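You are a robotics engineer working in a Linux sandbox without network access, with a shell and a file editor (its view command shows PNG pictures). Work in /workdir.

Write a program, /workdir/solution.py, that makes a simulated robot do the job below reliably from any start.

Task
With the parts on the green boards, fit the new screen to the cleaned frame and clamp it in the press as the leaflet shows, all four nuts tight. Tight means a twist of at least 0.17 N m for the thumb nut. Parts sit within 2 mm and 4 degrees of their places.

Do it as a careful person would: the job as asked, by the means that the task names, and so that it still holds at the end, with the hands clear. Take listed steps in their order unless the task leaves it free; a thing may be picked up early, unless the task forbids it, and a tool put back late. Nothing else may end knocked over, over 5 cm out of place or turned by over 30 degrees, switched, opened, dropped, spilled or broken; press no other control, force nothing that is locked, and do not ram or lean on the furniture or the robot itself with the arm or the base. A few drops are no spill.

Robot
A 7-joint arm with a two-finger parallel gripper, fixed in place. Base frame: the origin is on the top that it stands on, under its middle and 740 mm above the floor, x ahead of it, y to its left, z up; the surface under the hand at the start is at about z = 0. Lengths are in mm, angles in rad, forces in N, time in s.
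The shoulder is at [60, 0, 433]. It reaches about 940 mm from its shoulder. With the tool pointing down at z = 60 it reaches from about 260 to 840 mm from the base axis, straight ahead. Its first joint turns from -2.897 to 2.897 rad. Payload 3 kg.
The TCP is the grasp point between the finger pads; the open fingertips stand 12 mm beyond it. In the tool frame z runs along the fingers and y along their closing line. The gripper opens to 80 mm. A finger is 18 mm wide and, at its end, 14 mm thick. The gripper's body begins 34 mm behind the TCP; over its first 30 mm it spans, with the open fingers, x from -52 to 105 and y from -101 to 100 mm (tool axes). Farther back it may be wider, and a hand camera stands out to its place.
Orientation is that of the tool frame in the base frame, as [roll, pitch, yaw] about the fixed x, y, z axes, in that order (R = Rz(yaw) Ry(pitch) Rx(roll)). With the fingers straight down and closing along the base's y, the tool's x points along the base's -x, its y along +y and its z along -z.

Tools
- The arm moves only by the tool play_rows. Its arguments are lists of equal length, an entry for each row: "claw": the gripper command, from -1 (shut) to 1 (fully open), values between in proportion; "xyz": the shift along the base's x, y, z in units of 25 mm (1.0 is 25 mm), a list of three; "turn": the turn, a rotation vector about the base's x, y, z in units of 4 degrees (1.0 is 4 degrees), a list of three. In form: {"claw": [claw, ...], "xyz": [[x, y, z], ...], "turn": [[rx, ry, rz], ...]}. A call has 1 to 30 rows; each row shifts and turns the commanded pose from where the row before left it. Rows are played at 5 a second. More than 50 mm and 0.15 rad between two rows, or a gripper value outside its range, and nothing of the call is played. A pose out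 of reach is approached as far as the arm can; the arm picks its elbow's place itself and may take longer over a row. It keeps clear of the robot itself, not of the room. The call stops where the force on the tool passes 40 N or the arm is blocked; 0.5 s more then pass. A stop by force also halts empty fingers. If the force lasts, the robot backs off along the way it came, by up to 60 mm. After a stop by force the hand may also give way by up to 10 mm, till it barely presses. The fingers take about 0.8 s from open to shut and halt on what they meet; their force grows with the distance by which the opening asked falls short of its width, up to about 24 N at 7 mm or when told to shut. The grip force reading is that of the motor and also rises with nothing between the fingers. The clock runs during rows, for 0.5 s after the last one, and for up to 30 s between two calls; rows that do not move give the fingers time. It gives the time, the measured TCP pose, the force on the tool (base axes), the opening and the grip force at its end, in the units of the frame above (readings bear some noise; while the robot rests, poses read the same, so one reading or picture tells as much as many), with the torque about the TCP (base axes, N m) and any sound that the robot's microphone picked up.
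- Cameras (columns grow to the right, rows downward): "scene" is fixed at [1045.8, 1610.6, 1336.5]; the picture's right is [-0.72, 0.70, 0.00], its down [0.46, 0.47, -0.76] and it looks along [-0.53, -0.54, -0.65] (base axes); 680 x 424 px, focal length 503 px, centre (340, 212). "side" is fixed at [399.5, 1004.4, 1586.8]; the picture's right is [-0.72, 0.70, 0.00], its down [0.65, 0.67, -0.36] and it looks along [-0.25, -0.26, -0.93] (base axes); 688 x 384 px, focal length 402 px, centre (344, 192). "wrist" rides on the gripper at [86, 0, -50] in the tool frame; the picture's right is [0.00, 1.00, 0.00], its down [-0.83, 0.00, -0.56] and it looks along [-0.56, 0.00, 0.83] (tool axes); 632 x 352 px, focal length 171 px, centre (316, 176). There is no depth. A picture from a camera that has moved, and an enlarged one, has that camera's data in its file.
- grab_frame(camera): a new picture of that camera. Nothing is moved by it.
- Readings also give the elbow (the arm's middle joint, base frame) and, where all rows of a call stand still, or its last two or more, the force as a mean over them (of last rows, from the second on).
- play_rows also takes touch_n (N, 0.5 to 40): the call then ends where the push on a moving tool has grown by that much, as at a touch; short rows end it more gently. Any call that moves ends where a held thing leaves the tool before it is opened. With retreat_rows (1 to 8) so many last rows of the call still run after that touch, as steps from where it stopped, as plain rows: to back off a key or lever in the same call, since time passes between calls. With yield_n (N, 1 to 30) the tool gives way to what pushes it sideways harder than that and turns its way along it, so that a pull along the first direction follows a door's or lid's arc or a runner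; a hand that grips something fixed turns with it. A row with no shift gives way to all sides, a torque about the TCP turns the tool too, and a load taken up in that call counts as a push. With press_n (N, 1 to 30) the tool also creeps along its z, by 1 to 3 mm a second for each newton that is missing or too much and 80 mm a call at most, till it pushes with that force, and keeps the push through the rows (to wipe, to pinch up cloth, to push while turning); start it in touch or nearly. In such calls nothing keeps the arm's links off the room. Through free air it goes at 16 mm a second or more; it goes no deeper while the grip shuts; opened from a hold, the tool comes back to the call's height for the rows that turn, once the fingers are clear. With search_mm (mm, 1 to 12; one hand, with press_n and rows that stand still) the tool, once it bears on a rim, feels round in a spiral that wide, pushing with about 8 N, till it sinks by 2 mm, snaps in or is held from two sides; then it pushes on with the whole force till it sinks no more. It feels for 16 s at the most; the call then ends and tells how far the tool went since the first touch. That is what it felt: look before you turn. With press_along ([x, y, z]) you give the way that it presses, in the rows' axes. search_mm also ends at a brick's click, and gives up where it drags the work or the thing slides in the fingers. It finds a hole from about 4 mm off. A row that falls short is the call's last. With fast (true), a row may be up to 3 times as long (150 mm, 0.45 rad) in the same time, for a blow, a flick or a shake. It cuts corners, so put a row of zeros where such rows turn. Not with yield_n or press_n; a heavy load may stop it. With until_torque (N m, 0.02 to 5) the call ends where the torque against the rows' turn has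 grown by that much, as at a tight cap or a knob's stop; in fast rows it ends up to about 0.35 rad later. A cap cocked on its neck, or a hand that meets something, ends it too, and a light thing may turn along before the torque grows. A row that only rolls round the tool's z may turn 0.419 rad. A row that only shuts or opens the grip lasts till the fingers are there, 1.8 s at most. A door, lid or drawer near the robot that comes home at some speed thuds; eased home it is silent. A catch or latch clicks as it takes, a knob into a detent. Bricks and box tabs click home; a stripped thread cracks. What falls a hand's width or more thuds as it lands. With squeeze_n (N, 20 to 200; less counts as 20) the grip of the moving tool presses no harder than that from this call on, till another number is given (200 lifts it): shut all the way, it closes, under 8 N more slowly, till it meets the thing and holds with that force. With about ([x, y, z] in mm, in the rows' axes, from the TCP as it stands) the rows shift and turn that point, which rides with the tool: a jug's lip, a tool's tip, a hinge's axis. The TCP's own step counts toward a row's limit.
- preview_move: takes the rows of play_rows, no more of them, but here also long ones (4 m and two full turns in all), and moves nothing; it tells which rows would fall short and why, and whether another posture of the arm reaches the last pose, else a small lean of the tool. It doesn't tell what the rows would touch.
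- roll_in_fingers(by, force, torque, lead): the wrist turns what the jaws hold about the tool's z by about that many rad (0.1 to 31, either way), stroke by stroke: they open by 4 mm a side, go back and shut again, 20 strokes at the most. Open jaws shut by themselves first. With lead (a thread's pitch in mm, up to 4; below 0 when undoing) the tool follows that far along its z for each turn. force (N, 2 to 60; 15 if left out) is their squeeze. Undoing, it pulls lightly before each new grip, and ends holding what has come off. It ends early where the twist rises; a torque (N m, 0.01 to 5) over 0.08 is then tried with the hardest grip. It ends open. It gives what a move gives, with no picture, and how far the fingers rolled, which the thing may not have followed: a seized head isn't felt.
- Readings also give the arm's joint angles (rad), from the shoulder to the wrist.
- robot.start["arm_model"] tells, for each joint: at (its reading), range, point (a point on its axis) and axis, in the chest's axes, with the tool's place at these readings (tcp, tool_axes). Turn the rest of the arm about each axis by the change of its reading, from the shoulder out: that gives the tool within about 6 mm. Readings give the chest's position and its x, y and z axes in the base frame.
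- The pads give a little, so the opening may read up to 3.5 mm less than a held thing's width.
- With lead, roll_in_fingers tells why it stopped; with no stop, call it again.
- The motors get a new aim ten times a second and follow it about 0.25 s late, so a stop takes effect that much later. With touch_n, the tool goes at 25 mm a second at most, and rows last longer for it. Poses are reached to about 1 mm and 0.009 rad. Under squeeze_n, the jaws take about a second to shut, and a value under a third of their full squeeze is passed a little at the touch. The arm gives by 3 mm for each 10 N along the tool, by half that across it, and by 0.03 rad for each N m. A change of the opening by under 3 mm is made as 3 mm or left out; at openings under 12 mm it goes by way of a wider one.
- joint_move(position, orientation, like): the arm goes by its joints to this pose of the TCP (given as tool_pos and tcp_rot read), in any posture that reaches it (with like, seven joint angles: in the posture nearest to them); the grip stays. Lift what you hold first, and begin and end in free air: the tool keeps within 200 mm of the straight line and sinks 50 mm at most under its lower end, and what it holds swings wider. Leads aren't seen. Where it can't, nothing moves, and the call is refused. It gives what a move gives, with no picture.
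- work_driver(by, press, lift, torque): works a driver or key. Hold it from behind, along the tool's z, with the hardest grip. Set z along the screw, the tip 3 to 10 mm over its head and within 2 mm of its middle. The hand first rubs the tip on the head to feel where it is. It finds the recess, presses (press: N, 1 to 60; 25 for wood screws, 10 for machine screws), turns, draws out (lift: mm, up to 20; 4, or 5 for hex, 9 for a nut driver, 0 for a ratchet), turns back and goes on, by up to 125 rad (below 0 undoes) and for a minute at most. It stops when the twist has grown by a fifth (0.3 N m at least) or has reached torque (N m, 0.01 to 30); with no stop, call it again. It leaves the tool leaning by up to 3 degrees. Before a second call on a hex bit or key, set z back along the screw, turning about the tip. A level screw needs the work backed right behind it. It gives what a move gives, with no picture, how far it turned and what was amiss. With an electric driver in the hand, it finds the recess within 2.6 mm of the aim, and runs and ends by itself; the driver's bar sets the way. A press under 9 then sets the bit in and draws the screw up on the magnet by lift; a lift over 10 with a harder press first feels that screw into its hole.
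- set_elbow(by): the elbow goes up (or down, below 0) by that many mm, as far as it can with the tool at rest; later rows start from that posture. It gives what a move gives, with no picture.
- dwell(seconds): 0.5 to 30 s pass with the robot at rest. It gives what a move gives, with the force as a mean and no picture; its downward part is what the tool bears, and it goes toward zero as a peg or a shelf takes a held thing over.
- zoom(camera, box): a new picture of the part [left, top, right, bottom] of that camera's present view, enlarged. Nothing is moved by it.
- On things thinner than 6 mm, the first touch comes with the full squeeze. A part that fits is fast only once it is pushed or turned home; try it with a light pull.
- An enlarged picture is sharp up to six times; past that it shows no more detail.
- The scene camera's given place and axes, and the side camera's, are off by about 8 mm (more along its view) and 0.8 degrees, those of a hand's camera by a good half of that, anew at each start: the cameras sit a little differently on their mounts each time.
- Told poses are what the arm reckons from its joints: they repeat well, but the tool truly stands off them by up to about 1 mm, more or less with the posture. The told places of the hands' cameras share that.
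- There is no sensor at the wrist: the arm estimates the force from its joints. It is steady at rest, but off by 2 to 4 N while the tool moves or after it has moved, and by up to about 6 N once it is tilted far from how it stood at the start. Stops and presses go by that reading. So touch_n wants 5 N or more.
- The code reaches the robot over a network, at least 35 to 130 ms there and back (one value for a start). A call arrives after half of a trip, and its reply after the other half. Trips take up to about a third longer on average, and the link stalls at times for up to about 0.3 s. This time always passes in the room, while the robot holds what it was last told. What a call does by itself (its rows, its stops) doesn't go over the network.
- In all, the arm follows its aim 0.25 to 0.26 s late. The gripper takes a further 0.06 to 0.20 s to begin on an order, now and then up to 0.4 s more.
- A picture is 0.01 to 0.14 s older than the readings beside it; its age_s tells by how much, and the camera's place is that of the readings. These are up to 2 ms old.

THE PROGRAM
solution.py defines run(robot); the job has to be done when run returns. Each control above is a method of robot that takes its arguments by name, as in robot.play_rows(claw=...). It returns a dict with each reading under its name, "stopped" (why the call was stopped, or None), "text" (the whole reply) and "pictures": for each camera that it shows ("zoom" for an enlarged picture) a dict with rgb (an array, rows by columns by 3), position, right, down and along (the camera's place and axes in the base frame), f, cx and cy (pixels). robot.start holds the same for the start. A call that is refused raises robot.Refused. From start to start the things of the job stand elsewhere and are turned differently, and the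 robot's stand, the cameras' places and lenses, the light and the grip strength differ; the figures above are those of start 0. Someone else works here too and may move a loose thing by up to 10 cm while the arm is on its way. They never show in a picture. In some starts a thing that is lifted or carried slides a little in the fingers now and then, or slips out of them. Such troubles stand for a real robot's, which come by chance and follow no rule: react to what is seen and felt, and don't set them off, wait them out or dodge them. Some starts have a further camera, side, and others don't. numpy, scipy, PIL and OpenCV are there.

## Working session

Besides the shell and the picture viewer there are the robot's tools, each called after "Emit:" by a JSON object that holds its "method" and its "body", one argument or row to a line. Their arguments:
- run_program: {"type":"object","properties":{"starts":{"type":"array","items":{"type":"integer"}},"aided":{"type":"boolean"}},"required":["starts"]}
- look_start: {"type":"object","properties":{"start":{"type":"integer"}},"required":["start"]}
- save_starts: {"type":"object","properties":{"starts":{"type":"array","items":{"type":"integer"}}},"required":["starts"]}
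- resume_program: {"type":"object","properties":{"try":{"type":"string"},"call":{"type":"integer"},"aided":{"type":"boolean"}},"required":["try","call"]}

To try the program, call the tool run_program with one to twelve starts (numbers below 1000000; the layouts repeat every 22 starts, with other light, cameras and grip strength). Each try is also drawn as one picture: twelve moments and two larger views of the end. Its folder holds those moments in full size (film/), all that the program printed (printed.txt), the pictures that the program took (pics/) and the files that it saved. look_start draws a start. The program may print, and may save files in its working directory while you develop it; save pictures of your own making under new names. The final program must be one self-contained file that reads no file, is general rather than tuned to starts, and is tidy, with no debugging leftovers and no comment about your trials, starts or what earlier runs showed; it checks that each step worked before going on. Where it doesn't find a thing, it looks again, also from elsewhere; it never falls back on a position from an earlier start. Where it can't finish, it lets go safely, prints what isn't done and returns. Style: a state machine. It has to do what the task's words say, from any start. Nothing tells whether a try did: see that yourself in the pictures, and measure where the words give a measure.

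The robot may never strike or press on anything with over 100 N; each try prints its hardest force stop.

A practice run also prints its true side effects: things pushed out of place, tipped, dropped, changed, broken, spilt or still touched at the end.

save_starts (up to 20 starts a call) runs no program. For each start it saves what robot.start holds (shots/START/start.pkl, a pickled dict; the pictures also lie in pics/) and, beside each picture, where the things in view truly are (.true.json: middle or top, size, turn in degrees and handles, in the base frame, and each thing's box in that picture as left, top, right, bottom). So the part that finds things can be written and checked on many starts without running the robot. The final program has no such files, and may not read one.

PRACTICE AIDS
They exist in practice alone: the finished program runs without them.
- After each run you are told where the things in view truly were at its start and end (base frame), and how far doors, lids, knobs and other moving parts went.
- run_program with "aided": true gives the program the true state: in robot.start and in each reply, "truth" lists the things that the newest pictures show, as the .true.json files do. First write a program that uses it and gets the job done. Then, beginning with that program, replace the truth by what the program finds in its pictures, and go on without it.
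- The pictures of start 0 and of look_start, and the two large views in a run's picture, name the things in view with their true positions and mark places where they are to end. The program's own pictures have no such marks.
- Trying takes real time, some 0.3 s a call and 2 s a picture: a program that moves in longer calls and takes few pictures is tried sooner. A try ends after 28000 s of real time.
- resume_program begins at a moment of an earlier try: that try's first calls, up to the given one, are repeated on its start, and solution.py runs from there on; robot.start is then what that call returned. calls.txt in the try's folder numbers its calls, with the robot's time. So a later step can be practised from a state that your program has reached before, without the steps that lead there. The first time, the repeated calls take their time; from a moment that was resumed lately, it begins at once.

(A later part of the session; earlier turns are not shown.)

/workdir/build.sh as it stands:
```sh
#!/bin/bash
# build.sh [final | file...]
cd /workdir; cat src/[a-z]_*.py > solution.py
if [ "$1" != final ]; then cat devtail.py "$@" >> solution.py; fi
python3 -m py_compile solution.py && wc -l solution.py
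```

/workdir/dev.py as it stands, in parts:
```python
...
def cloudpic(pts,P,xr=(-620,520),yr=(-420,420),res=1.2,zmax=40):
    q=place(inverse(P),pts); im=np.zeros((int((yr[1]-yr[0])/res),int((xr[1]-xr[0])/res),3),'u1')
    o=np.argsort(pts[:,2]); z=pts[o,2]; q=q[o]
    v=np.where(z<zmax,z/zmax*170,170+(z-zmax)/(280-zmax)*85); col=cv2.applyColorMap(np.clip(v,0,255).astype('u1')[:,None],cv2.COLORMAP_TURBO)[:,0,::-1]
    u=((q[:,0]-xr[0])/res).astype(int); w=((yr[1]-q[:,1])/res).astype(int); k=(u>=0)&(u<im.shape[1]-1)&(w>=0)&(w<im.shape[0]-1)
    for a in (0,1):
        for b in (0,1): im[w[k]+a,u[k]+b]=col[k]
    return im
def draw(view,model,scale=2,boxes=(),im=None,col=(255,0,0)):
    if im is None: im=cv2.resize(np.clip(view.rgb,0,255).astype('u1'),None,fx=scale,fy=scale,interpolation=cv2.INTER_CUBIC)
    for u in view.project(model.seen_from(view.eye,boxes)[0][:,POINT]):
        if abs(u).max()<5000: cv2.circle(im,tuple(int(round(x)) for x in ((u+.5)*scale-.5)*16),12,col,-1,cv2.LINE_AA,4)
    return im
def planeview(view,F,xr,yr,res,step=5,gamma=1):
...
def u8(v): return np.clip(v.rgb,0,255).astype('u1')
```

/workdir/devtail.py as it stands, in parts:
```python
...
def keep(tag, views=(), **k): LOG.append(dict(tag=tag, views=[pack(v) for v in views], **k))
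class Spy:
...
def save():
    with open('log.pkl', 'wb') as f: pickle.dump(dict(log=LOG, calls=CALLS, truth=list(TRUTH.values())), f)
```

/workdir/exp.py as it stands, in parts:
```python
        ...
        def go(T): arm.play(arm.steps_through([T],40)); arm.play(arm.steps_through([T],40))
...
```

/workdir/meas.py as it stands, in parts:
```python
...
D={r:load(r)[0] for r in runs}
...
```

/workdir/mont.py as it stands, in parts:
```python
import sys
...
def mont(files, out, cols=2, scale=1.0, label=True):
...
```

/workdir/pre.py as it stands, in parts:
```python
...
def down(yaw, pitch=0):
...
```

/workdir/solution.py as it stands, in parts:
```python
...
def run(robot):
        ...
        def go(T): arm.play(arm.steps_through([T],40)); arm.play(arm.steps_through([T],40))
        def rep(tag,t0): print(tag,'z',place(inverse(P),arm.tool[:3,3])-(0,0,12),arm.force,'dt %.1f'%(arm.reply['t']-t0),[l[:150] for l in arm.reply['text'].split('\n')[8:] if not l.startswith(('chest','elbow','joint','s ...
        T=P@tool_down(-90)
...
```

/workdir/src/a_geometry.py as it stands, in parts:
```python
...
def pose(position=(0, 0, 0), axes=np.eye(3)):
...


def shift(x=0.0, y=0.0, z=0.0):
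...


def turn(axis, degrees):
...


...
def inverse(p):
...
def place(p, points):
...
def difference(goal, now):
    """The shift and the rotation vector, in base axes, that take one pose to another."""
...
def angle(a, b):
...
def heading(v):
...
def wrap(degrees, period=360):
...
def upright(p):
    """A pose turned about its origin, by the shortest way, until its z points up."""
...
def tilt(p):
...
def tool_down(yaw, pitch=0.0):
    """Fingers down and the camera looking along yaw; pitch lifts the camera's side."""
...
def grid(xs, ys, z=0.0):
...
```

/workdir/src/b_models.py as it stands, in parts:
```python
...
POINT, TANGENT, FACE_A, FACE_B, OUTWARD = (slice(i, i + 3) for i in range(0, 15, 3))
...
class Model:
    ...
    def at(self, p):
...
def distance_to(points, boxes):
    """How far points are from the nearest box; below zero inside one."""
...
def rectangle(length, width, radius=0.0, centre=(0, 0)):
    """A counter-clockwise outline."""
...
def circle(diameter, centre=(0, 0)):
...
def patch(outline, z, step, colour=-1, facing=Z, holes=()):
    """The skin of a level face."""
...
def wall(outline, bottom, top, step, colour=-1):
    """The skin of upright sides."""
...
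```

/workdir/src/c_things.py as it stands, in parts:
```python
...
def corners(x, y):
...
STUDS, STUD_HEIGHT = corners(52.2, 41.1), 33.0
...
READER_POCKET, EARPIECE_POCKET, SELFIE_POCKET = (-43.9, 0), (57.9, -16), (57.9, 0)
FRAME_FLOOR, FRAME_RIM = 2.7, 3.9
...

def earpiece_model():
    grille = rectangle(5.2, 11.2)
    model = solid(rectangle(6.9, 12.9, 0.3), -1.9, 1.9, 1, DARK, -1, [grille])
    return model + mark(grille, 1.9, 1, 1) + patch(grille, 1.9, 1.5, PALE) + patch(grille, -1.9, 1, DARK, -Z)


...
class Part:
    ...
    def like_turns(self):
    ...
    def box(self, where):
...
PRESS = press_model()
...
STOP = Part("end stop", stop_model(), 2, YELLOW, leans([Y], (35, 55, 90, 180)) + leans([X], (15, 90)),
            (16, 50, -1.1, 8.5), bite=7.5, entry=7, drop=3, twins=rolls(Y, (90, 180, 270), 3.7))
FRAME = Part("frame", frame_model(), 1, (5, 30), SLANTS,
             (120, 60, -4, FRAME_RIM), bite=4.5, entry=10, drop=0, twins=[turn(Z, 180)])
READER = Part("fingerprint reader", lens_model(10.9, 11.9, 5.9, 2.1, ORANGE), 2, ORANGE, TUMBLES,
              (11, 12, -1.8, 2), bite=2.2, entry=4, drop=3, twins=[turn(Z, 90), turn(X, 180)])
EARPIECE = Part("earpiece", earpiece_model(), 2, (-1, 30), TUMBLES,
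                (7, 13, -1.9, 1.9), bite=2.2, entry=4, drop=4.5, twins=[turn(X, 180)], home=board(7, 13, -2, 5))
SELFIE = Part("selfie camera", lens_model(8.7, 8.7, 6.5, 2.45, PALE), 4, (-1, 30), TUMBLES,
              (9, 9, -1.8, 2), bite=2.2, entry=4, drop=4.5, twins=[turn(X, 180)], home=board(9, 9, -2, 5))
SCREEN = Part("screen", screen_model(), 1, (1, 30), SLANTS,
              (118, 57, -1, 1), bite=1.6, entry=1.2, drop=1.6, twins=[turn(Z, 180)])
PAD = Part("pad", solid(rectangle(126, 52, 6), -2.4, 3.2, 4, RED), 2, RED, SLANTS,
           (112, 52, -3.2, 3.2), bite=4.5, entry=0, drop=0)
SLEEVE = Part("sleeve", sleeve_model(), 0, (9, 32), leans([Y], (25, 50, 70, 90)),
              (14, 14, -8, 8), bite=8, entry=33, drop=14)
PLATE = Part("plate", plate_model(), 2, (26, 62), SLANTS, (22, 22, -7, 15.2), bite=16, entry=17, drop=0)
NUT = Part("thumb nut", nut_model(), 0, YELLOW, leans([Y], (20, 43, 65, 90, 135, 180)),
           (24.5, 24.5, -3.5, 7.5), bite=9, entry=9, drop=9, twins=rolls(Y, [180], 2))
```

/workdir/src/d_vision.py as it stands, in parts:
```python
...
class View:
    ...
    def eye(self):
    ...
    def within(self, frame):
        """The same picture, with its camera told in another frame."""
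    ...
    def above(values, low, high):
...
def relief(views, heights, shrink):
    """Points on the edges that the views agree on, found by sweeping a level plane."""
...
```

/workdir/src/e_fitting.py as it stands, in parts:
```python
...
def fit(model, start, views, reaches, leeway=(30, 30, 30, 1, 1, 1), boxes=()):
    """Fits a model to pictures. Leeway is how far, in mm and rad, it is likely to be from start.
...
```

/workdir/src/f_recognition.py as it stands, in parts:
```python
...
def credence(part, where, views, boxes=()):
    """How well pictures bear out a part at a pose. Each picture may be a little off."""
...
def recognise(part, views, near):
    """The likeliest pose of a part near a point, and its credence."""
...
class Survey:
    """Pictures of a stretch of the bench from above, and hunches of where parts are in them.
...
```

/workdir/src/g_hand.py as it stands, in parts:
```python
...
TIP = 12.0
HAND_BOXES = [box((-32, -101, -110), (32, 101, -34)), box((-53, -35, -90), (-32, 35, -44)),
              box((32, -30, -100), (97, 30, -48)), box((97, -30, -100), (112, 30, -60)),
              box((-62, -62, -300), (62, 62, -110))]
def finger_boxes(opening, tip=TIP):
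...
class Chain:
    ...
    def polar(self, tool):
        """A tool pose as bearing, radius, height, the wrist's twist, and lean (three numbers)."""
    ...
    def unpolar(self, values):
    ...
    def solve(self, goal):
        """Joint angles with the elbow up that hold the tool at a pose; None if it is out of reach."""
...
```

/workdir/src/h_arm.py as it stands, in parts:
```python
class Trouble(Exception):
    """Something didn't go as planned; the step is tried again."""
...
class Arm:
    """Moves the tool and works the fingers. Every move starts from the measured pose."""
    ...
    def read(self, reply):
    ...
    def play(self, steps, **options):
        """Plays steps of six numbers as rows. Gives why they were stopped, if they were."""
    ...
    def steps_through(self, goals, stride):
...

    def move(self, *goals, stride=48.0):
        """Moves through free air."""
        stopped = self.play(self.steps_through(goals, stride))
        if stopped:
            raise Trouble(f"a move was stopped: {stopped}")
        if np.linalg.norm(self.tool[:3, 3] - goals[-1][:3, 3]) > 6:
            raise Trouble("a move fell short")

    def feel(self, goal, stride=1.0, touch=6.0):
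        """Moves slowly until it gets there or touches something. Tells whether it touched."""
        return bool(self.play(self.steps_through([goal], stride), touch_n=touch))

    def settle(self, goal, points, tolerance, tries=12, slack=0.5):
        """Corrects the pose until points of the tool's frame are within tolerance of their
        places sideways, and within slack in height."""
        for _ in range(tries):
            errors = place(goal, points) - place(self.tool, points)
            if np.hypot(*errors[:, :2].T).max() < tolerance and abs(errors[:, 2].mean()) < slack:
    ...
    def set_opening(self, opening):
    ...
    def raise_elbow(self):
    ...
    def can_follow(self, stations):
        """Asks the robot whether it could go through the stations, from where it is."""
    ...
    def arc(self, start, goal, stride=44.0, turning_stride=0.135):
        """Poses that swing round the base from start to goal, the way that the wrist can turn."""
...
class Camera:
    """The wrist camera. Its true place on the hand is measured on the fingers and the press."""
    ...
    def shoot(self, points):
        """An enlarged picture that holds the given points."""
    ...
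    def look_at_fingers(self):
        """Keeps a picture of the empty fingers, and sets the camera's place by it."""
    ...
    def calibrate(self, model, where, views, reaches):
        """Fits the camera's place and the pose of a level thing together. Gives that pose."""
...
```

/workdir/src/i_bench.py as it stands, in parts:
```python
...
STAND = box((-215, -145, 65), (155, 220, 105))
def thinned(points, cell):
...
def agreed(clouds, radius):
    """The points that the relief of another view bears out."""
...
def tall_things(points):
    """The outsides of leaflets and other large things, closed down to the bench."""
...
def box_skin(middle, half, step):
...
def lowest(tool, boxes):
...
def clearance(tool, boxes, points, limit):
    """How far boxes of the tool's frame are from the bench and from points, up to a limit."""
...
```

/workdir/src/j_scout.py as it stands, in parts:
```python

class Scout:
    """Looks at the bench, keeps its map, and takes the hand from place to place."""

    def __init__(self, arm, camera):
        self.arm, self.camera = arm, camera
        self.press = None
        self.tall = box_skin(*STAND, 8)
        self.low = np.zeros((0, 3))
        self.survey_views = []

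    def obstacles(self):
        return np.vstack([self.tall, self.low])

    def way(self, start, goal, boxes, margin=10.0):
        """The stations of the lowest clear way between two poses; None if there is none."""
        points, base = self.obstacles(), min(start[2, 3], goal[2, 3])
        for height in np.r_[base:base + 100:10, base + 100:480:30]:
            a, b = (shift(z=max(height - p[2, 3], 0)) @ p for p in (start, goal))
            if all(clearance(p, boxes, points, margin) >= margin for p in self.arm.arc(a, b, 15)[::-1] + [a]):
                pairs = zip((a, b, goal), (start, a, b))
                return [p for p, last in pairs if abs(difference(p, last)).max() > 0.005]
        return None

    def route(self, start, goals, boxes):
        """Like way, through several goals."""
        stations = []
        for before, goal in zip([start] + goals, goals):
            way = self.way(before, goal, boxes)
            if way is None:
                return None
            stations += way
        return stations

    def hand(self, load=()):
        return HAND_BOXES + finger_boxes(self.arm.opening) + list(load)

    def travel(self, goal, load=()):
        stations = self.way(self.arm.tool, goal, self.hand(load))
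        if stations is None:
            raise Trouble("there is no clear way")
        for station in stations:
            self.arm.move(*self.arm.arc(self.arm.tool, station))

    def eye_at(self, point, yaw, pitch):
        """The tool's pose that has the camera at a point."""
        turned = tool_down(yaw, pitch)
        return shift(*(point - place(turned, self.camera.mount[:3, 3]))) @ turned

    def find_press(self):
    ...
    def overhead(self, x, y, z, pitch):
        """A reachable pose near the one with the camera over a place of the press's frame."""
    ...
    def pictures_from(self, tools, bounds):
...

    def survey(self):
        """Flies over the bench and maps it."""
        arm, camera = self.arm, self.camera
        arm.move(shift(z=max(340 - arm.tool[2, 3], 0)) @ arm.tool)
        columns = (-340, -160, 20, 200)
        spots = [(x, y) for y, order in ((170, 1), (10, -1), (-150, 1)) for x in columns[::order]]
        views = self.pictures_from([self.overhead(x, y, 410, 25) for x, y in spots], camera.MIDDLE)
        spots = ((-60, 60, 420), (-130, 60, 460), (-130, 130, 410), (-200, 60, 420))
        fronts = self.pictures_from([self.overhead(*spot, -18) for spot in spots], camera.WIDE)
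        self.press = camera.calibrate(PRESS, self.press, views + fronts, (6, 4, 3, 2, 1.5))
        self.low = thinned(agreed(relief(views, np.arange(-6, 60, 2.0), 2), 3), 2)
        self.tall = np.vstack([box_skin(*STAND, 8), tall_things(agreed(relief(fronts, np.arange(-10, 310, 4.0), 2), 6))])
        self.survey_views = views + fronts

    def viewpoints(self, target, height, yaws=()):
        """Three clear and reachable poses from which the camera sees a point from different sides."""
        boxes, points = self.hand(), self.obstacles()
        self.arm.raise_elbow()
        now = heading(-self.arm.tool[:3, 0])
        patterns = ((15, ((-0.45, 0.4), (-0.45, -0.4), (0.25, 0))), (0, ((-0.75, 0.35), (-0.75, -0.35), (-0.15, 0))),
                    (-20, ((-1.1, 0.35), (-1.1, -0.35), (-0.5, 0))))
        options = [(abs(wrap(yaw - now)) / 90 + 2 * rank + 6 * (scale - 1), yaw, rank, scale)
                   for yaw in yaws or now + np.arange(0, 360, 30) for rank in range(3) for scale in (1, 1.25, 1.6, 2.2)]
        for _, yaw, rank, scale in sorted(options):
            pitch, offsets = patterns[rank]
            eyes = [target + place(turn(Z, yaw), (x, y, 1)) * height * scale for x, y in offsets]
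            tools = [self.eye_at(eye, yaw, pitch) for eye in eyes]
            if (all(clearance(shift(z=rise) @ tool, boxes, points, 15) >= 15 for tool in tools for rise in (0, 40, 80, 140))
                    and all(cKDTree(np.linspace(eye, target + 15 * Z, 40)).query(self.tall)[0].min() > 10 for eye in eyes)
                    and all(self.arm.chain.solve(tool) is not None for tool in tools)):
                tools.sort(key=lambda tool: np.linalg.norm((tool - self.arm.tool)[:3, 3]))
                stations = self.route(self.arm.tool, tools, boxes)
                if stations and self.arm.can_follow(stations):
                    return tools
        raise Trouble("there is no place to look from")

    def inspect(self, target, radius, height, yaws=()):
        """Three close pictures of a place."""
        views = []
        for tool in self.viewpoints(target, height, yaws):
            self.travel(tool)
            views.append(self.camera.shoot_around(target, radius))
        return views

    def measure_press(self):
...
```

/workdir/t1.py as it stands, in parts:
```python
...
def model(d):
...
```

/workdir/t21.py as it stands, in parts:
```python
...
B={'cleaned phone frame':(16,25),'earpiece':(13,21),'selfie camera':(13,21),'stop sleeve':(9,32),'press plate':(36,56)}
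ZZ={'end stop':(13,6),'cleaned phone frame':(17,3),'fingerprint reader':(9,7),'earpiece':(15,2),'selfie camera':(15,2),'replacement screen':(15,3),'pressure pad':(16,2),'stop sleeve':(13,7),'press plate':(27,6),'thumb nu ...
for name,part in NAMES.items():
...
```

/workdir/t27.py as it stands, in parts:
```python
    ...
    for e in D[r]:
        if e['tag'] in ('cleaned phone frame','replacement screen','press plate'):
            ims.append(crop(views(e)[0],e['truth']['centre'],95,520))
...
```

```bash
cd /workdir && python3 - <<'E'
s=open('src/h_arm.py').read()
old=s[s.index('    def move(self, *goals'):s.index('    def feel(')]
s=s.replace(old,'''    def move(self, *goals, stride=48.0):
        """Moves through free air."""
        for way in (goals, goals[-1:]):
            stopped = self.play(self.steps_through(way, stride))
            if stopped:
                raise Trouble(f"a move was stopped: {stopped}")
            miss = np.linalg.norm(self.tool[:3, 3] - goals[-1][:3, 3])
            if miss < 3:
                return
            if miss > 15:
                break
        raise Trouble("a move fell short")

    def rise(self, height, stride=48.0):
        self.move(shift(z=height) @ self.tool, stride=stride)

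''')
open('src/h_arm.py','w').write(s)

s=open('src/j_scout.py').read()
old=s[s.index('class Scout:'):s.index('    def route(')]
s=s.replace(old,'''class Scout:
    """Looks at the bench, keeps its map, and takes the hand from place to place."""

    HEADROOM = 68.0

    def __init__(self, arm, camera):
        self.arm, self.camera = arm, camera
        self.press = None
        self.tall = box_skin(*STAND, 8)
        self.low = np.zeros((0, 3))
        self.surveys = []

    def obstacles(self):
        return np.vstack([self.tall, self.low])

    def plumb(self, tool):
        """The pose without its lean, except far out. Nearer in, a leaning wrist would flip as it swings."""
        values = self.arm.chain.polar(tool)
        return self.arm.chain.unpolar(np.r_[values[:4], 0, 0, 0]) if values[1] < 640 else tool

    def way(self, start, goal, boxes, margin=12.0):
        """The stations of the lowest clear way between two poses; None if there is none."""
        ends = [start, self.plumb(start), self.plumb(goal), goal]
        base = max(p[2, 3] - lowest(p, boxes) for p in ends) + self.HEADROOM
        for height in np.arange(max(base, min(start[2, 3], goal[2, 3])), 480, 30):
            stations = [start] + [shift(z=max(height - p[2, 3], 0)) @ p for p in ends] + [goal]
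            poses = (p for a, b in zip(stations[1:-2], stations[2:-1]) for p in self.arm.arc(a, b, 15))
            if all(clearance(p, boxes, self.tall, margin) >= margin for p in poses):
                return [p for last, p in zip(stations, stations[1:]) if abs(difference(p, last)).max() > 0.02]
        return None

''')
old=s[s.index('    def travel('):s.index('    def eye_at(')]
s=s.replace(old,'''    def travel(self, goal, load=()):
        stations = self.way(self.arm.tool, goal, self.hand(load))
        if stations is None:
            raise Trouble("there is no clear way")
        poses = [self.arm.tool]
        for station in stations:
            poses += self.arm.arc(poses[-1], station)
        self.arm.move(*poses[1:] or [goal])

''')
old=s[s.index('    def survey('):s.index('    def inspect(')]
s=s.replace(old,'''    def survey(self):
        """Flies over the bench and maps it."""
        arm, camera = self.arm, self.camera
        arm.rise(max(340 - arm.tool[2, 3], 0))
        columns = (-340, -160, 20, 200)
        spots = [(x, y) for row, y in enumerate((280, 140, 0, -140, -280)) for x in columns[::(-1) ** row]]
        tools = [self.overhead(x, y, 410, 25) for x, y in spots]
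        views = self.pictures_from(tools, camera.MIDDLE)
        spots = ((-60, 60, 420), (-130, 60, 460), (-130, 130, 410), (-200, 60, 420))
        fronts = self.pictures_from([self.overhead(*spot, -18) for spot in spots], camera.WIDE)
        self.press = camera.calibrate(PRESS, self.press, views + fronts, (6, 4, 3, 2, 1.5))
        self.surveys.append(Survey(views))
        self.low = thinned(agreed(self.surveys[0].clouds, 3), 2)
        self.tall = np.vstack([box_skin(*STAND, 8), tall_things(agreed(relief(fronts, np.arange(-10, 310, 4.0), 2), 6))])

    def viewpoints(self, target, height, yaws=()):
        """Three clear and reachable poses from which the camera sees a point from different sides."""
        boxes = self.hand()
        self.arm.raise_elbow()
        now = heading(-self.arm.tool[:3, 0])
        patterns = ((0, ((-0.55, 0.4), (-0.55, -0.4), (0.03, 0))), (15, ((-0.45, 0.4), (-0.45, -0.4), (0.25, 0))),
                    (-20, ((-1.1, 0.35), (-1.1, -0.35), (-0.5, 0))))
        options = [(abs(wrap(yaw - now)) / 90 + 3 * rank + 6 * (scale - 1), yaw, rank, scale)
                   for yaw in yaws or now + np.arange(0, 360, 30) for rank in range(3) for scale in (1, 1.25, 1.6, 2.2)]
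        for _, yaw, rank, scale in sorted(options):
            pitch, offsets = patterns[rank]
            eyes = [target + place(turn(Z, yaw), (x, y, 1)) * height * scale for x, y in offsets]
            tools = [self.eye_at(eye, yaw, pitch) for eye in eyes]
            if (all(clearance(shift(z=rise) @ tool, boxes, self.tall, 15) >= 15 for tool in tools for rise in (0, 40, 80, 140))
                    and all(cKDTree(np.linspace(eye, target + 15 * Z, 40)).query(self.tall)[0].min() > 10 for eye in eyes)
                    and all(self.arm.chain.solve(tool) is not None for tool in tools)):
                tools.sort(key=lambda tool: np.linalg.norm((tool - self.arm.tool)[:3, 3]))
                stations = self.route(self.arm.tool, tools, boxes)
                if stations and self.arm.can_follow(stations):
                    return tools
        raise Trouble("there is no place to look from")

''')
open('src/j_scout.py','w').write(s)
E
cat > src/k_grips.py <<'E'


# ----------------------------------------------------------------------------------------------
# Grips: how a part may be held so that it can be both taken up and set down.
# ----------------------------------------------------------------------------------------------

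GAP, PLAY = 4.0, 1.8


class Grip:
    """A way to hold a part: hold is the tool's pose in the part's frame."""

    def __init__(self, part, hold, width, cost):
        self.part, self.hold, self.width, self.cost = part, hold, width, cost

    def load(self):
        """The part's box in the tool's frame."""
        return [self.part.box(inverse(self.hold))]

    def opening(self, gap):
        return min(self.width + 2 * gap, 80.0)

    def fingers(self, gap):
        """The room that the fingers take as they shut on the part from a gap away, or let it go."""
        shut, opened = finger_boxes(self.width + 1), finger_boxes(self.opening(gap))
        return [(pose((a + b)[:3, 3] / 2), half + abs(a - b)[:3, 3] / 2) for (a, half), (b, _) in zip(shut, opened)]


def pad_places(part, breadth, pitch):
    """Places of the TCP beside a face of a part, for a hand pitched against it, with their costs."""
    bottom, top = part.body[2:]
    half = breadth / 2 if part.folds else 3.0
    face = grid(np.linspace(-half, half, 41), np.linspace(bottom, top, 21))[..., [0, 2, 1]].reshape(-1, 3)
    face = place(turn(Y, -180 - pitch), face)
    wanted = min(2 * half, 18) * min(part.bite, top - bottom) / (2 * half * (top - bottom))
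    offsets = (0, 10, -10, 20, -20, 32, -32) if half > 40 else (0, 2, -2, 4, -4, 6.5, -6.5)
    for offset in face[:, 0].mean() + np.array(offsets):
        beside = face[abs(face[:, 0] - offset) <= 9]
        for bite in part.bite * np.array([0.6, 0.8, 1, 1.25, 1.6]):
            depth = beside[:, 2].min(initial=1e3) + bite - TIP
            covered = beside[(beside[:, 2] < depth + TIP) & (beside[:, 2] > depth - 6.5)]
            share = len(covered) / len(face) / wanted
            if share > 0.25:
                aside = abs(covered[:, 0].mean() - face[:, 0].mean()) / (15 if half > 40 else 3)
                cost = 2.5 * abs(np.log(share)) + 0.5 * abs(np.log(bite / part.bite)) + aside
                yield (offset, 0, depth), cost + abs(covered[:, 0].mean() - offset) / 6


def grips(part, where):
    """All ways to hold a part from above."""
    found = []
    yaws = (0, 180) if part.large and part.folds and part is not PLATE else (0, 90, 180, 270)
    if not part.folds or part is PLATE:
        yaws = heading(where[2, :2]) + np.arange(0, 360, 15)
    places = {}
    for yaw in yaws:
        faced = where @ turn(Z, yaw)
        roll, plumb = abs(90 - angle(faced[:3, 1], Z)), np.degrees(np.arctan2(faced[2, 0], faced[2, 2]))
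        breadth, width = part.body[:2] if round(yaw) % 180 == 0 else part.body[1::-1]
        pitches = (0, 8, -8, 16, -16, 26, -26) if abs(plumb) < 12 else np.arange(-180, 180, 7.5)
        for pitch in pitches:
            lean = wrap(pitch - plumb)
            if roll < 28 and -42 < lean < 56:
                if (breadth, pitch) not in places:
                    places[breadth, pitch] = list(pad_places(part, breadth, pitch))
                for position, cost in places[breadth, pitch]:
                    hold = tool_down(yaw, pitch) @ shift(*position)
                    found.append(Grip(part, hold, width, cost + (abs(lean) + 2 * roll) / 25))
    return found


def crowding(tool, boxes, points, margin):
    """How much points get in the way of boxes of the tool's frame."""
    local = place(inverse(tool), points[points[:, 2] > lowest(tool, boxes) - margin])
    return np.clip(1 - distance_to(local, boxes) / margin, 0, 2).sum()


def near(points, middle, radius):
    return points[np.hypot(*(points - middle)[:, :2].T) < radius]
E
cat > t28.py <<'E'
exec(open('meas.py').read())
ims=[]
for r,tag,k in [('014_start18','fingerprint reader',0),('014_start11','fingerprint reader',0),('014_start18','selfie camera',0),('014_start18','stop sleeve',0),('014_start4','thumb nut',1),('014_start7','end stop',0),('014_start18','end stop',0),('014_start18','cleaned phone frame',0)]:
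    e=[e for e in D[r] if e['tag']==tag][k]; V=views(e); c=np.array(e['truth']['centre'])
    t=time.time(); R=relief(V,np.arange(-4,50,1.0),2); t=time.time()-t
    pts=agreed(R,1.5); print(tag,c,[len(x) for x in R],len(pts),t)
    ims.append(planeview(V[0],pose(c),(-75,75),(-75,75),0.4,0)); ims.append(cloudpic(pts,pose(c),(-75,75),(-75,75),0.4,20))
mont(ims,'v/a.png',4,label=False)
E
python3 t28.py
```

```text
fingerprint reader [327. 190.   5.] [1962, 1216, 2118] 5184 0.4532153606414795
fingerprint reader [310. -77.  11.] [510, 449, 594] 1274 0.4969770908355713
selfie camera [349. 175.  15.] [597, 725, 369] 1517 0.3868851661682129
stop sleeve [540. 318.   8.] [2017, 2104, 1416] 5335 0.5100827217102051
thumb nut [391.  67.  10.] [2173, 1582, 2026] 5439 0.5071263313293457
end stop [516. 175.   8.] [882, 726, 1035] 2298 0.5061297416687012
end stop [322.  26.  14.] [2715, 1989, 2741] 7247 0.4964442253112793
cleaned phone frame [628. 438.  17.] [7896, 6309, 6165] 18415 0.5699660778045654
```

View /workdir/v/a.png

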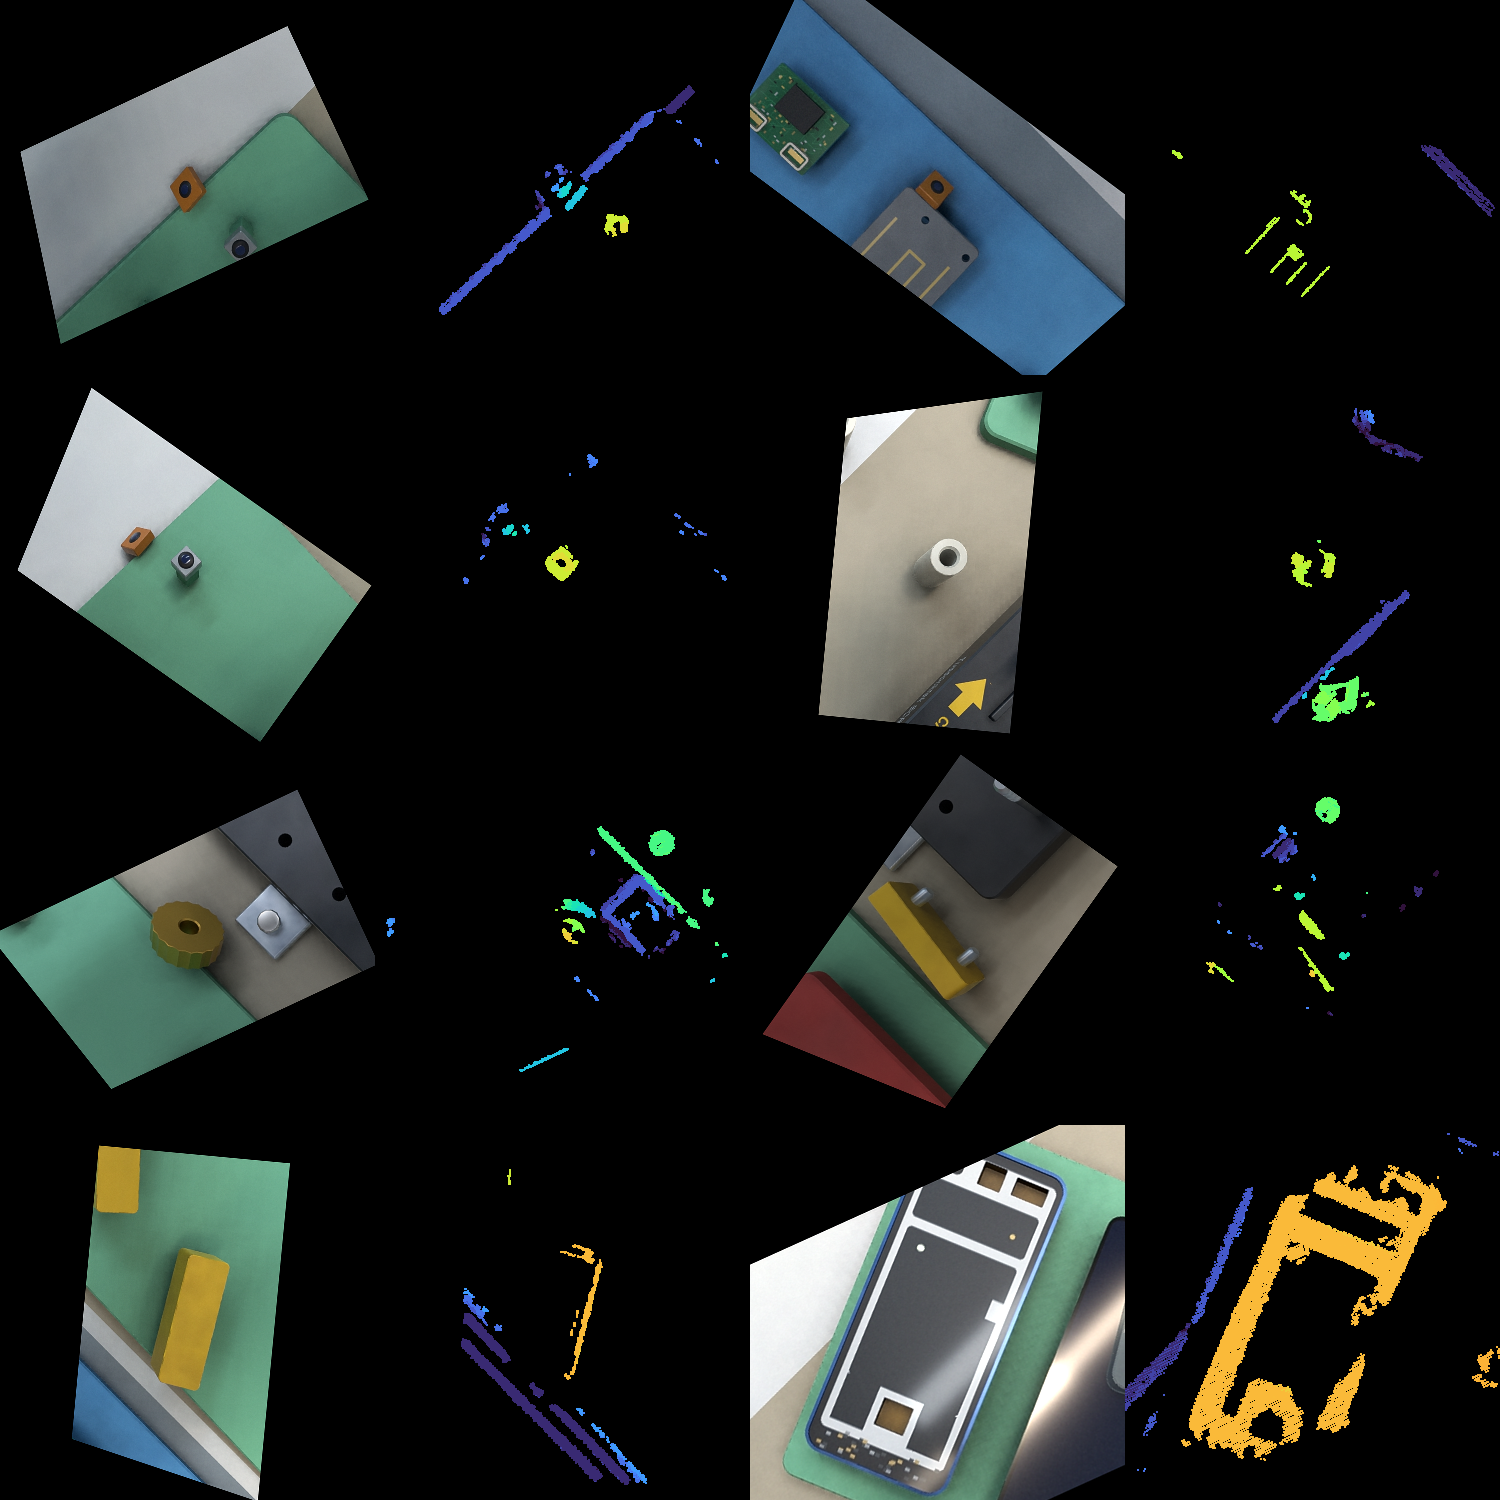

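```bash
cd /workdir && cat >> src/k_grips.py <<'E'


class Berth:
    """Where a part is to be set down: the poses that will do, the level on which the fingers would
    land there, the points that they must keep clear of, and how far the part may drop."""

    def __init__(self, poses, floor, points, drop=0.0):
        self.poses, self.floor, self.drop = poses, floor, drop
        self.points = near(points, poses[0][:3, 3], 75)


class Planner:
    """Chooses grips."""

    def __init__(self, scout):
        self.scout, self.chain = scout, scout.arm.chain

    def strain(self, tool, points):
        """How awkward a pose is for the hand's body and for the arm; inf if it can't be taken."""
        if lowest(tool, HAND_BOXES) < 7 or clearance(shift(z=30) @ tool, HAND_BOXES, self.scout.tall, 8) < 8:
            return np.inf
        crowded = crowding(tool, HAND_BOXES, points, 6)
        if crowded > 12:
            return np.inf
        postures = [self.chain.solve(shift(z=rise) @ tool) for rise in (0, 80)]
        if any(joints is None for joints in postures):
            return np.inf
        wrist, twist = max(abs(joints[4]) for joints in postures), self.chain.polar(tool)[3]
        return crowded / 4 + 2 * max(wrist - 1, 0) + max(abs(twist - 45) - 110, 0) / 40

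    def shortfall(self, grip, tool, berth):
        """How far above its berth a part is when the fingers can go no lower."""
        fingers = grip.fingers(PLAY)
        least = max(berth.floor + 0.3 - lowest(tool, fingers), 0)
        for rise in np.arange(least, berth.drop + 0.01, 0.5):
            if clearance(shift(z=rise) @ tool, fingers, berth.points, 0.3) >= 0.3:
                return rise
        return np.inf

    def choose(self, part, where, points, berths, barred=()):
        """The best grip on a part amid points, and the pose in which to set it down; None if there
        is none. berths gives the berth for a grip. Grips like the barred ones are avoided."""
        bottom = place(where, part.points)[:, 2].min()
        floor = max(bottom, 0) + 0.6 if bottom < 8 else bottom - 2
        points = near(points, where[:3, 3], 160)
        points = points[distance_to(points, [part.box(where)]) > 1.5]
        close, best, choice, known = near(points, where[:3, 3], 75), np.inf, None, {}
        for grip in sorted(grips(part, where), key=lambda grip: grip.cost):
            if grip.cost >= best:
                break
            tool, fingers = where @ grip.hold, grip.fingers(GAP)
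            if lowest(tool, fingers) < floor:
                continue
            cost = grip.cost + min(crowding(tool, fingers, close, 1.5) / 4, 8)
            cost += 3 * sum(abs(tool[:3, 1] @ other[:3, 1]) > 0.9 for other in barred)
            cost += self.strain(tool, points) if cost < best else 0
            berth = berths(grip) if cost < best else None
            for goal in berth.poses if berth else ():
                key = np.round(goal @ grip.hold, 2).tobytes()
                if key not in known:
                    known[key] = self.awkwardness(grip, goal @ grip.hold, berth)
                if cost + known[key] < best:
                    best, choice = cost + known[key], (grip, goal)
        return choice

    def awkwardness(self, grip, tool, berth):
        lean = angle(tool[:3, 2], -Z)
        rise = self.shortfall(grip, tool, berth) if lean < 60 else np.inf
        if rise == np.inf:
            return rise
        return lean / 15 + 2 * rise / max(berth.drop, 1) + self.strain(shift(z=rise) @ tool, self.scout.low)
E
cat > exp.py <<'E'
NAMES={'end stop':STOP,'cleaned phone frame':FRAME,'fingerprint reader':READER,'earpiece':EARPIECE,'selfie camera':SELFIE,'replacement screen':SCREEN,'pressure pad':PAD,'stop sleeve':SLEEVE,'press plate':PLATE,'thumb nut':NUT}
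S6=np.array([1,1,1,57.3,57.3,57.3])
def note(arm): return [l[:170] for l in arm.reply['text'].split('\n')[7:] if not l.startswith(('chest','elbow','joint','stops so','mean f'))]
def press_points():
    studs=sum((wall(circle(6,s),0,33,1.5)+patch(circle(6,s),33,1) for s in STUDS),Model())
    ribs=sum((patch(rectangle(18,3,0,c),6.3,1) for c in corners(31,32.5)),Model())
    return (studs+ribs).skin[:,POINT]
class W:
    def __init__(s,robot):
        s.robot=robot; s.arm=Arm(robot); s.cam=Camera(s.arm); s.sc=Scout(s.arm,s.cam); s.pl=Planner(s.sc); s.fitted=[]
    def truth(s,name):
        T=s.arm.robot.grab_frame(camera='wrist')['truth']; T=T if isinstance(T,list) else T['things']
        return [(place(inverse(s.sc.press),t['centre']).round(1).tolist(),round(wrap(t['yaw']-heading(s.sc.press[:3,0]))),t['tilt']) for t in T if t['name']==name]
    def look(s,part,c):
        V=s.sc.inspect(np.array(c,float),*((95,190) if part.large else (45,160)))
        where,e=recognise(part,V,np.array(c,float))
        pts=thinned(agreed(relief(V,np.arange(-4,50,1.0),2),1.5),1.5)
        return where,e,pts,V
    def pick(s,grip,where):
        arm=s.arm; part=grip.part; tool=where@grip.hold
        s.sc.travel(tool@shift(z=-25)); arm.set_opening(grip.opening(GAP))
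        v=s.cam.shoot(place(where,part.points*1.3)); fb=[(arm.tool@m,h) for m,h in finger_boxes(arm.opening,9.2)]
        w2,sc=fit(part.model,where,[v],(2,1.5,1,0.8,0.6),(3,3,0.05,0.002,0.002,0.05),fb)
        print('  pre',place(inverse(pose(axes=tool[:3,:3])),difference(w2,where)[:3]),difference(w2,where)[5]*57.3,round(sc,2)); keep('pre '+part.name,[v],where=w2)
        arm.move(tool@shift(z=-part.bite-2)); t=arm.feel(tool,2,6)
        arm.settle(tool,[(0,0,12)],0.4,6,0.25)
        print('  at',t,place(inverse(tool),arm.tool[:3,3]),arm.force)
        arm.set_opening(0); print('  shut',arm.opening,arm.reply['finger_force'],arm.force,note(arm))
        hold=inverse(where)@arm.tool; hold=hold@shift(y=place(inverse(hold),np.zeros(3))[1]); grip.hold=pose(hold[:3,3],grip.hold[:3,:3])
        arm.rise(40,15); print('  up',arm.opening,arm.force,note(arm))
        s.inhand(grip)
    def inhand(s,grip):
        arm=s.arm; part=grip.part; w=inverse(grip.hold)
        v=s.cam.shoot(place(arm.tool@w,part.points*1.4)); fb=finger_boxes(arm.opening,9.2); vt=v.within(arm.tool)
        w2,sc=fit(part.model,w,[vt],(2,1.5,1,0.8,0.6,0.4),(0.15,0.5,0.15,0.01,0.02,0.01),fb)
        print('  inhand',difference(w2,w)*S6,round(sc,2),round(credence(part,w2,[vt],fb),2)); keep('hand '+part.name,[v],where=arm.tool@w2)
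        grip.hold=inverse(w2)
    def put(s,grip,seat,search=0,push=0):
        arm=s.arm; part=grip.part
        s.sc.travel(shift(z=part.entry+6)@seat@grip.hold,grip.load()); s.inhand(grip)
        tool=seat@grip.hold; pts=place(inverse(grip.hold),[part.low*(1,1,1),part.high*(1,1,0)+part.low*(0,0,1)])
        arm.settle(shift(z=part.entry+1.5)@tool,pts,0.3)
        def rel(): return difference(inverse(seat)@arm.tool@inverse(grip.hold),np.eye(4))*S6
        print('  above',rel())
        t=arm.feel(shift(z=-1)@tool,1.5 if part.entry>12 else 0.7,6); print('  down',t,rel(),arm.force)
        keep('down '+part.name,[s.cam.shoot(place(seat,part.points*1.8))],where=arm.tool@inverse(grip.hold))
        if search and rel()[2]>search:
            arm.play([np.zeros(6)]*10,press_n=10,search_mm=2,press_along=[0,0,-1]); print('  search',rel(),arm.force,note(arm))
        elif push:
            arm.play([np.zeros(6)]*8,press_n=push,press_along=[0,0,-1]); print('  push',rel(),arm.force,note(arm))
    def release(s,grip):
        arm=s.arm
        arm.set_opening(arm.opening+2*PLAY+1.5); print('  open',arm.opening,arm.force,note(arm)); arm.rise(50,15)
    def do(s,name,c,seat,floor,search=0,push=0,free=False):
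        part=NAMES[name]; print(name,'call',s.robot.n)
        where,e,pts,V=s.look(part,c); print('  seen',where[:3,3]-c,round(e,2),round(tilt(where),1))
        obst=np.vstack([place(s.sc.press,press_points())]+[place(w,p.points) for p,w in s.fitted])
        b=Berth([seat@k for k in part.like_turns()],floor,obst,part.drop); t=time.time()
        grip,goal=s.pl.choose(part,where,np.vstack([pts,s.sc.low]),lambda g:b)
        print('  grip',round(grip.cost,2),grip.width,grip.hold[:3,3],'lean',round(angle(grip.hold[:3,2],-Z)),'seat yaw',round(wrap(heading(-(goal@grip.hold)[:3,0])-heading(s.sc.press[:3,0]))),'short',s.pl.shortfall(grip,goal@grip.hold,b),'%.1fs'%(time.time()-t))
        s.pick(grip,where); s.put(grip,goal,search,push)
        return grip,goal
    def check(s,name,goal):
        part=NAMES[name]; V=s.sc.inspect(goal[:3,3],*((95,190) if part.large else (45,160)))
        w,sc=fit(part.model,goal,V,(2,1.5,1,0.8,0.6),(3,3,3,0.1,0.1,0.1)); keep('check '+name,V,where=w)
        print('  check',difference(inverse(goal)@w,np.eye(4))*S6,round(sc,2),'truth',s.truth(name)); return w
def run(robot):
    robot=Spy(robot); w=W(robot); arm,cam,sc=w.arm,w.cam,w.sc
    try:
        cam.look_at_fingers(); sc.find_press()
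        sc.press=cam.calibrate(PRESS,sc.press,sc.inspect(sc.press[:3,3],90,190,[heading(-sc.press[:3,1])]),(6,4,3,2,1.5))
        sc.measure_press(); P=sc.press
        for name,c,seat,fl,se,pu in (('end stop',(364,153,9),(-76.85,0,1.1),0,4,15),('end stop',(400,-107,14),(76.85,0,1.1),0,4,15),('cleaned phone frame',(628,414,17),(0,0,4.3),0,3,8)):
            g,goal=w.do(name,c,P@shift(*seat),P[2,3]+fl,se,pu); w.release(g); F=w.check(name,goal); w.fitted.append((g.part,F))
        F=upright(F)
        for name,c,seat in (('fingerprint reader',(391,198,2),READER_POCKET),('earpiece',(258,57,15),EARPIECE_POCKET),('selfie camera',(293,93,15),SELFIE_POCKET)):
            g,goal=w.do(name,c,F@shift(*seat,FRAME_FLOOR-2),F[2,3]+FRAME_FLOOR,0,0); w.release(g); w.check(name,goal)
    except Exception: traceback.print_exc()
    with open('state.pkl','wb') as f: pickle.dump(dict(press=sc.press,mount=cam.mount,white=cam.white,fitted=[(p.name,x) for p,x in w.fitted]),f)
    save()
E
./build.sh exp.py
```

```text
1502 solution.py
```

Emit:
{"method": "run_program", "body": {
  "starts": [5],
  "aided": true
}}

```text
start 5: the program ran to its end; ended at 210 s after 228 calls; force stops 0; side effects: none; picture: runs/017_start5/film.png
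truly, at the start (base frame, mm): cleaned phone frame middle [628.0, 414.0, 17.0], turned -147.0 degrees; earpiece middle [258.0, 57.0, 15.0], turned -135.0 degrees; replacement screen middle [670.0, 348.0, 14.0], turned -147.0 degrees; pressure pad middle [429.0, -40.0, 17.0], turned -45.0 degrees; press plate middle [707.0, 312.0, 30.0], turned -172.0 degrees; end stop middle [364.0, 153.0, 9.0], turned 46.0 degrees; end stop middle [400.0, -107.0, 14.0], turned 50.0 degrees; stop sleeve middle [303.0, -36.0, 13.0], turned -152.0 degrees; stop sleeve middle [361.0, -54.0, 13.0], turned 92.0 degrees; stop sleeve middle [504.0, 40.0, 8.0], turned 105.0 degrees; thumb nut middle [214.0, 284.0, 8.0], turned 83.0 degrees; thumb nut middle [201.0, -17.0, 13.0], turned 42.0 degrees; thumb nut middle [348.0, 255.0, 8.0], turned 90.0 degrees; thumb nut middle [281.0, 199.0, 8.0], turned -43.0 degrees
truly, at the end (base frame, mm): cleaned phone frame middle [496.0, 149.0, 16.0], turned -135.0 degrees; selfie camera middle [293.0, 93.0, 15.0], turned -135.0 degrees; earpiece middle [258.0, 57.0, 15.0], turned -135.0 degrees; replacement screen middle [670.0, 348.0, 14.0], turned -147.0 degrees; pressure pad middle [429.0, -40.0, 17.0], turned -45.0 degrees; press plate middle [707.0, 312.0, 30.0], turned -172.0 degrees; end stop middle [440.0, 95.0, 14.0], turned 44.0 degrees; end stop middle [550.0, 203.0, 14.0], turned 45.0 degrees; stop sleeve middle [592.0, 59.0, 8.0], turned 108.0 degrees; stop sleeve middle [303.0, -36.0, 13.0], turned -152.0 degrees; stop sleeve middle [361.0, -54.0, 13.0], turned 92.0 degrees; stop sleeve middle [504.0, 40.0, 8.0], turned 105.0 degrees; thumb nut middle [214.0, 284.0, 8.0], turned 83.0 degrees; thumb nut middle [201.0, -17.0, 13.0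], turned 42.0 degrees; thumb nut middle [348.0, 255.0, 8.0], turned 90.0 degrees; thumb nut middle [281.0, 199.0, 8.0], turned -43.0 degrees
t 49.2 40.6 [1.1 0.1 0.8] ['finger_force: 40.6']
  up 49.2 [-0.1 -0.3  0.1] []
  inhand [-0.09 -0.07 -0.13  0.15  0.17 -0.15] 0.4 0.15
  inhand [-0.07 -0.04 -0.09  0.29 -0.83 -0.19] 0.65 0.24
  above [ 0.06 -0.04  8.05  0.23  0.03  0.15]
  down True [ 0.28  0.18  0.35 -0.4  -0.03 -0.32] [0.  0.2 0.9]
  push [ 0.01  0.28  0.25 -0.57 -0.08 -0.15] [-5.3 -2.4 13.1] ['finger_force: 40.6']
  open 54.0 [-0.3  0.6  0.8] ['finger_force: 0.0']
  check [ 0.34  0.42  0.59  0.28 -0.87 -0.93] 0.84 truth [([-76.9, 0.9, 1.7], -1, 0), ([77.3, -0.4, 1.7], -1, 0)]
cleaned phone frame call 108
  seen [-0.23 -0.15  1.21] 0.73 0.0
  grip 0.24 60 [-0.   0.  12.3] lean 0 seat yaw 0 short 0.0 0.1s
  pre [0.29 0.23 0.04] -0.09303765350036236 0.61
  at False [-0.12 -0.25 -0.79] [-0.2  1.5  0.3]
  shut 59.2 41.0 [-0.5  0.1  0.3] ['finger_force: 41.0']
  up 59.2 [-1.   1.  -0.8] []
  inhand [-0.02  0.03  0.27 -0.05 -0.28 -0.02] 0.63 0.63
  inhand [ 0.    0.    0.05 -0.   -0.    0.01] 0.67 0.67
  above [ 0.17  0.01 12.65 -0.16  0.23 -0.34]
  down True [0.01 0.15 0.25 0.14 0.   0.06] [-1.   0.8  0.7]
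  push [ 0.5  -0.23  0.25  0.03  0.   -0.06] [-2.1  0.7  6.1] ['finger_force: 40.8']
  open 64.0 [-0.8  0.5  0.5] ['finger_force: 0.2']
  check [ 0.79 -0.57  0.14 -0.25 -0.15 -0.05] 0.69 truth [([0.9, -0.5, 3.7], -180, 0)]
fingerprint reader call 157
  seen [-0.24 -0.07 -0.38] 0.56 0.0
  grip 5.23 11 [-0.   -4.64 13.82] lean 8 seat yaw 90 short 2.619777561644945 2.2s
  pre [-0.6   0.1   0.08] -0.06956677111593682 0.74
  at False [ 0.23 -0.04 -0.41] [-0.3  0.   0.7]
  shut 9.6 40.5 [-0.1 -0.3  1. ] ['finger_force: 40.5']
  up 9.6 [-0.3  0.  -0.5] []
  inhand [-0.07 -0.07 -0.08 -0.01  0.26 -0.01] 0.32 0.26
  inhand [-0.07 -0.01 -0.1   0.01 -0.27 -0.02] 0.41 0.34
  above [ 0.05 -0.04  4.71 -0.33  0.38  0.25]
  down True [-0.53  0.4   1.25  0.3  -0.03 -0.09] [-0.8 -0.5  1.2]
  open 14.6 [-0.4 -0.3  0.8] ['finger_force: 0.0']
  check [-0.2  -0.01  0.09 -5.07  1.91 -0.76] 0.58 truth [([-42.9, -0.5, 4.7], 1, 0)]
earpiece call 205
  seen [0.63 1.25 0.87] 0.28 0.0
Traceback (most recent call last):
  File "solution.py", line 1499, in run
    g,goal=w.do(name,c,F@shift(*seat,FRAME_FLOOR-2),F[2,3]+FRAME_FLOOR,0,0); w.release(g); w.check(name,goal)
           ~~~~^^^^^^^^^^^^^^^^^^^^^^^^^^^^^^^^^^^^^^^^^^^^^^^^^^^^^^^^^^^^
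  File "solution.py", line 1481, in do
    grip,goal=s.pl.choose(part,where,np.vstack([pts,s.sc.low]),lambda g:b)
    ^^^^^^^^^
TypeError: cannot unpack non-iterable NoneType object
```

```bash
cd /workdir && head -20 runs/017_start5/printed.txt; cat > show.py <<'E'
exec(open('dev.py').read())
PARTS={p.name:p for p in (STOP,FRAME,READER,EARPIECE,SELFIE,SCREEN,PAD,SLEEVE,PLATE,NUT)}
NAMES={'end stop':STOP,'cleaned phone frame':FRAME,'fingerprint reader':READER,'earpiece':EARPIECE,'selfie camera':SELFIE,'replacement screen':SCREEN,'pressure pad':PAD,'stop sleeve':SLEEVE,'press plate':PLATE,'thumb nut':NUT}
L=load(sys.argv[1])[0]; ims=[]
for k,e in enumerate(L):
    if len(sys.argv)>2 and not any((a.isdigit() and int(a)==k) or (not a.isdigit() and a in e['tag']) for a in sys.argv[2:]): continue
    n=e['tag'].split(' ',1)[-1]; part=PARTS.get(n) or NAMES.get(n)
    for v in views(e)[:int(os.environ.get('NV',1))]:
        im=draw(v,part.model.at(e['where']),1) if part and 'where' in e and not os.environ.get('RAW') else u8(v)
        im=np.ascontiguousarray(im); cv2.putText(im,f"{k} {e['tag']}",(3,14),0,.55,(255,0,255),2); ims.append(im)
mont(ims,'v/a.png',int(os.environ.get('C',3)),float(os.environ.get('SC',0.8)),label=False); print(len(ims))
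E
python3 show.py 017_start5 frame reader 1 2 3 4
```

```text
end stop call 29
  seen [-0.43  0.31  0.02] 0.84 0.0
  grip 0.06 50 [-0.  0. 13.] lean 0 seat yaw 0 short 0.0 0.1s
  pre [0.47 0.05 0.01] 0.12570565074423395 0.78
  at True [ 0.13 -0.03 -1.78] [-12.3  -2.   28.8]
  shut 48.8 41.0 [-3.3 -9.8 29. ] ['finger_force: 41.0']
  up 48.8 [-0.4  0.5  1.2] []
  inhand [-0.13  0.11 -0.15 -0.22  0.17  0.12] 0.56 0.34
  inhand [-0.03  0.03 -0.05 -0.18 -0.51  0.13] 0.73 0.24
  above [-0.17 -0.02  8.43  0.02  0.06 -0.03]
  down False [ 0.5  -0.41  0.43 -0.09 -0.06 -0.03] [-1.   1.1  3. ]
  push [ 0.57 -0.38  0.23 -0.26 -0.06 -0.03] [-4.3  0.2 14.7] ['finger_force: 40.8']
  open 53.6 [0.5 0.4 0.4] ['finger_force: 0.2']
  check [ 0.05  0.22  0.29 -0.32 -0.02 -0.81] 0.88 truth [([-76.9, 0.9, 1.7], -1, 0), ([-247.9, -113.7, 1.7], 5, 3)]
end stop call 70
  seen [ 0.4  -0.56  0.9 ] 0.78 2.9
  grip 0.31 50 [ 0. -0. 13.] lean 0 seat yaw 0 short 0.0 0.1s
  pre [0.22 0.1  0.01] -0.17299609739143224 0.76
  at False [ 0.06 -0.21 -0.23] [1.  0.1 0.8]
  shut 49.2 40.6 [1.1 0.1 0.8] ['finger_force: 40.6']
14
```

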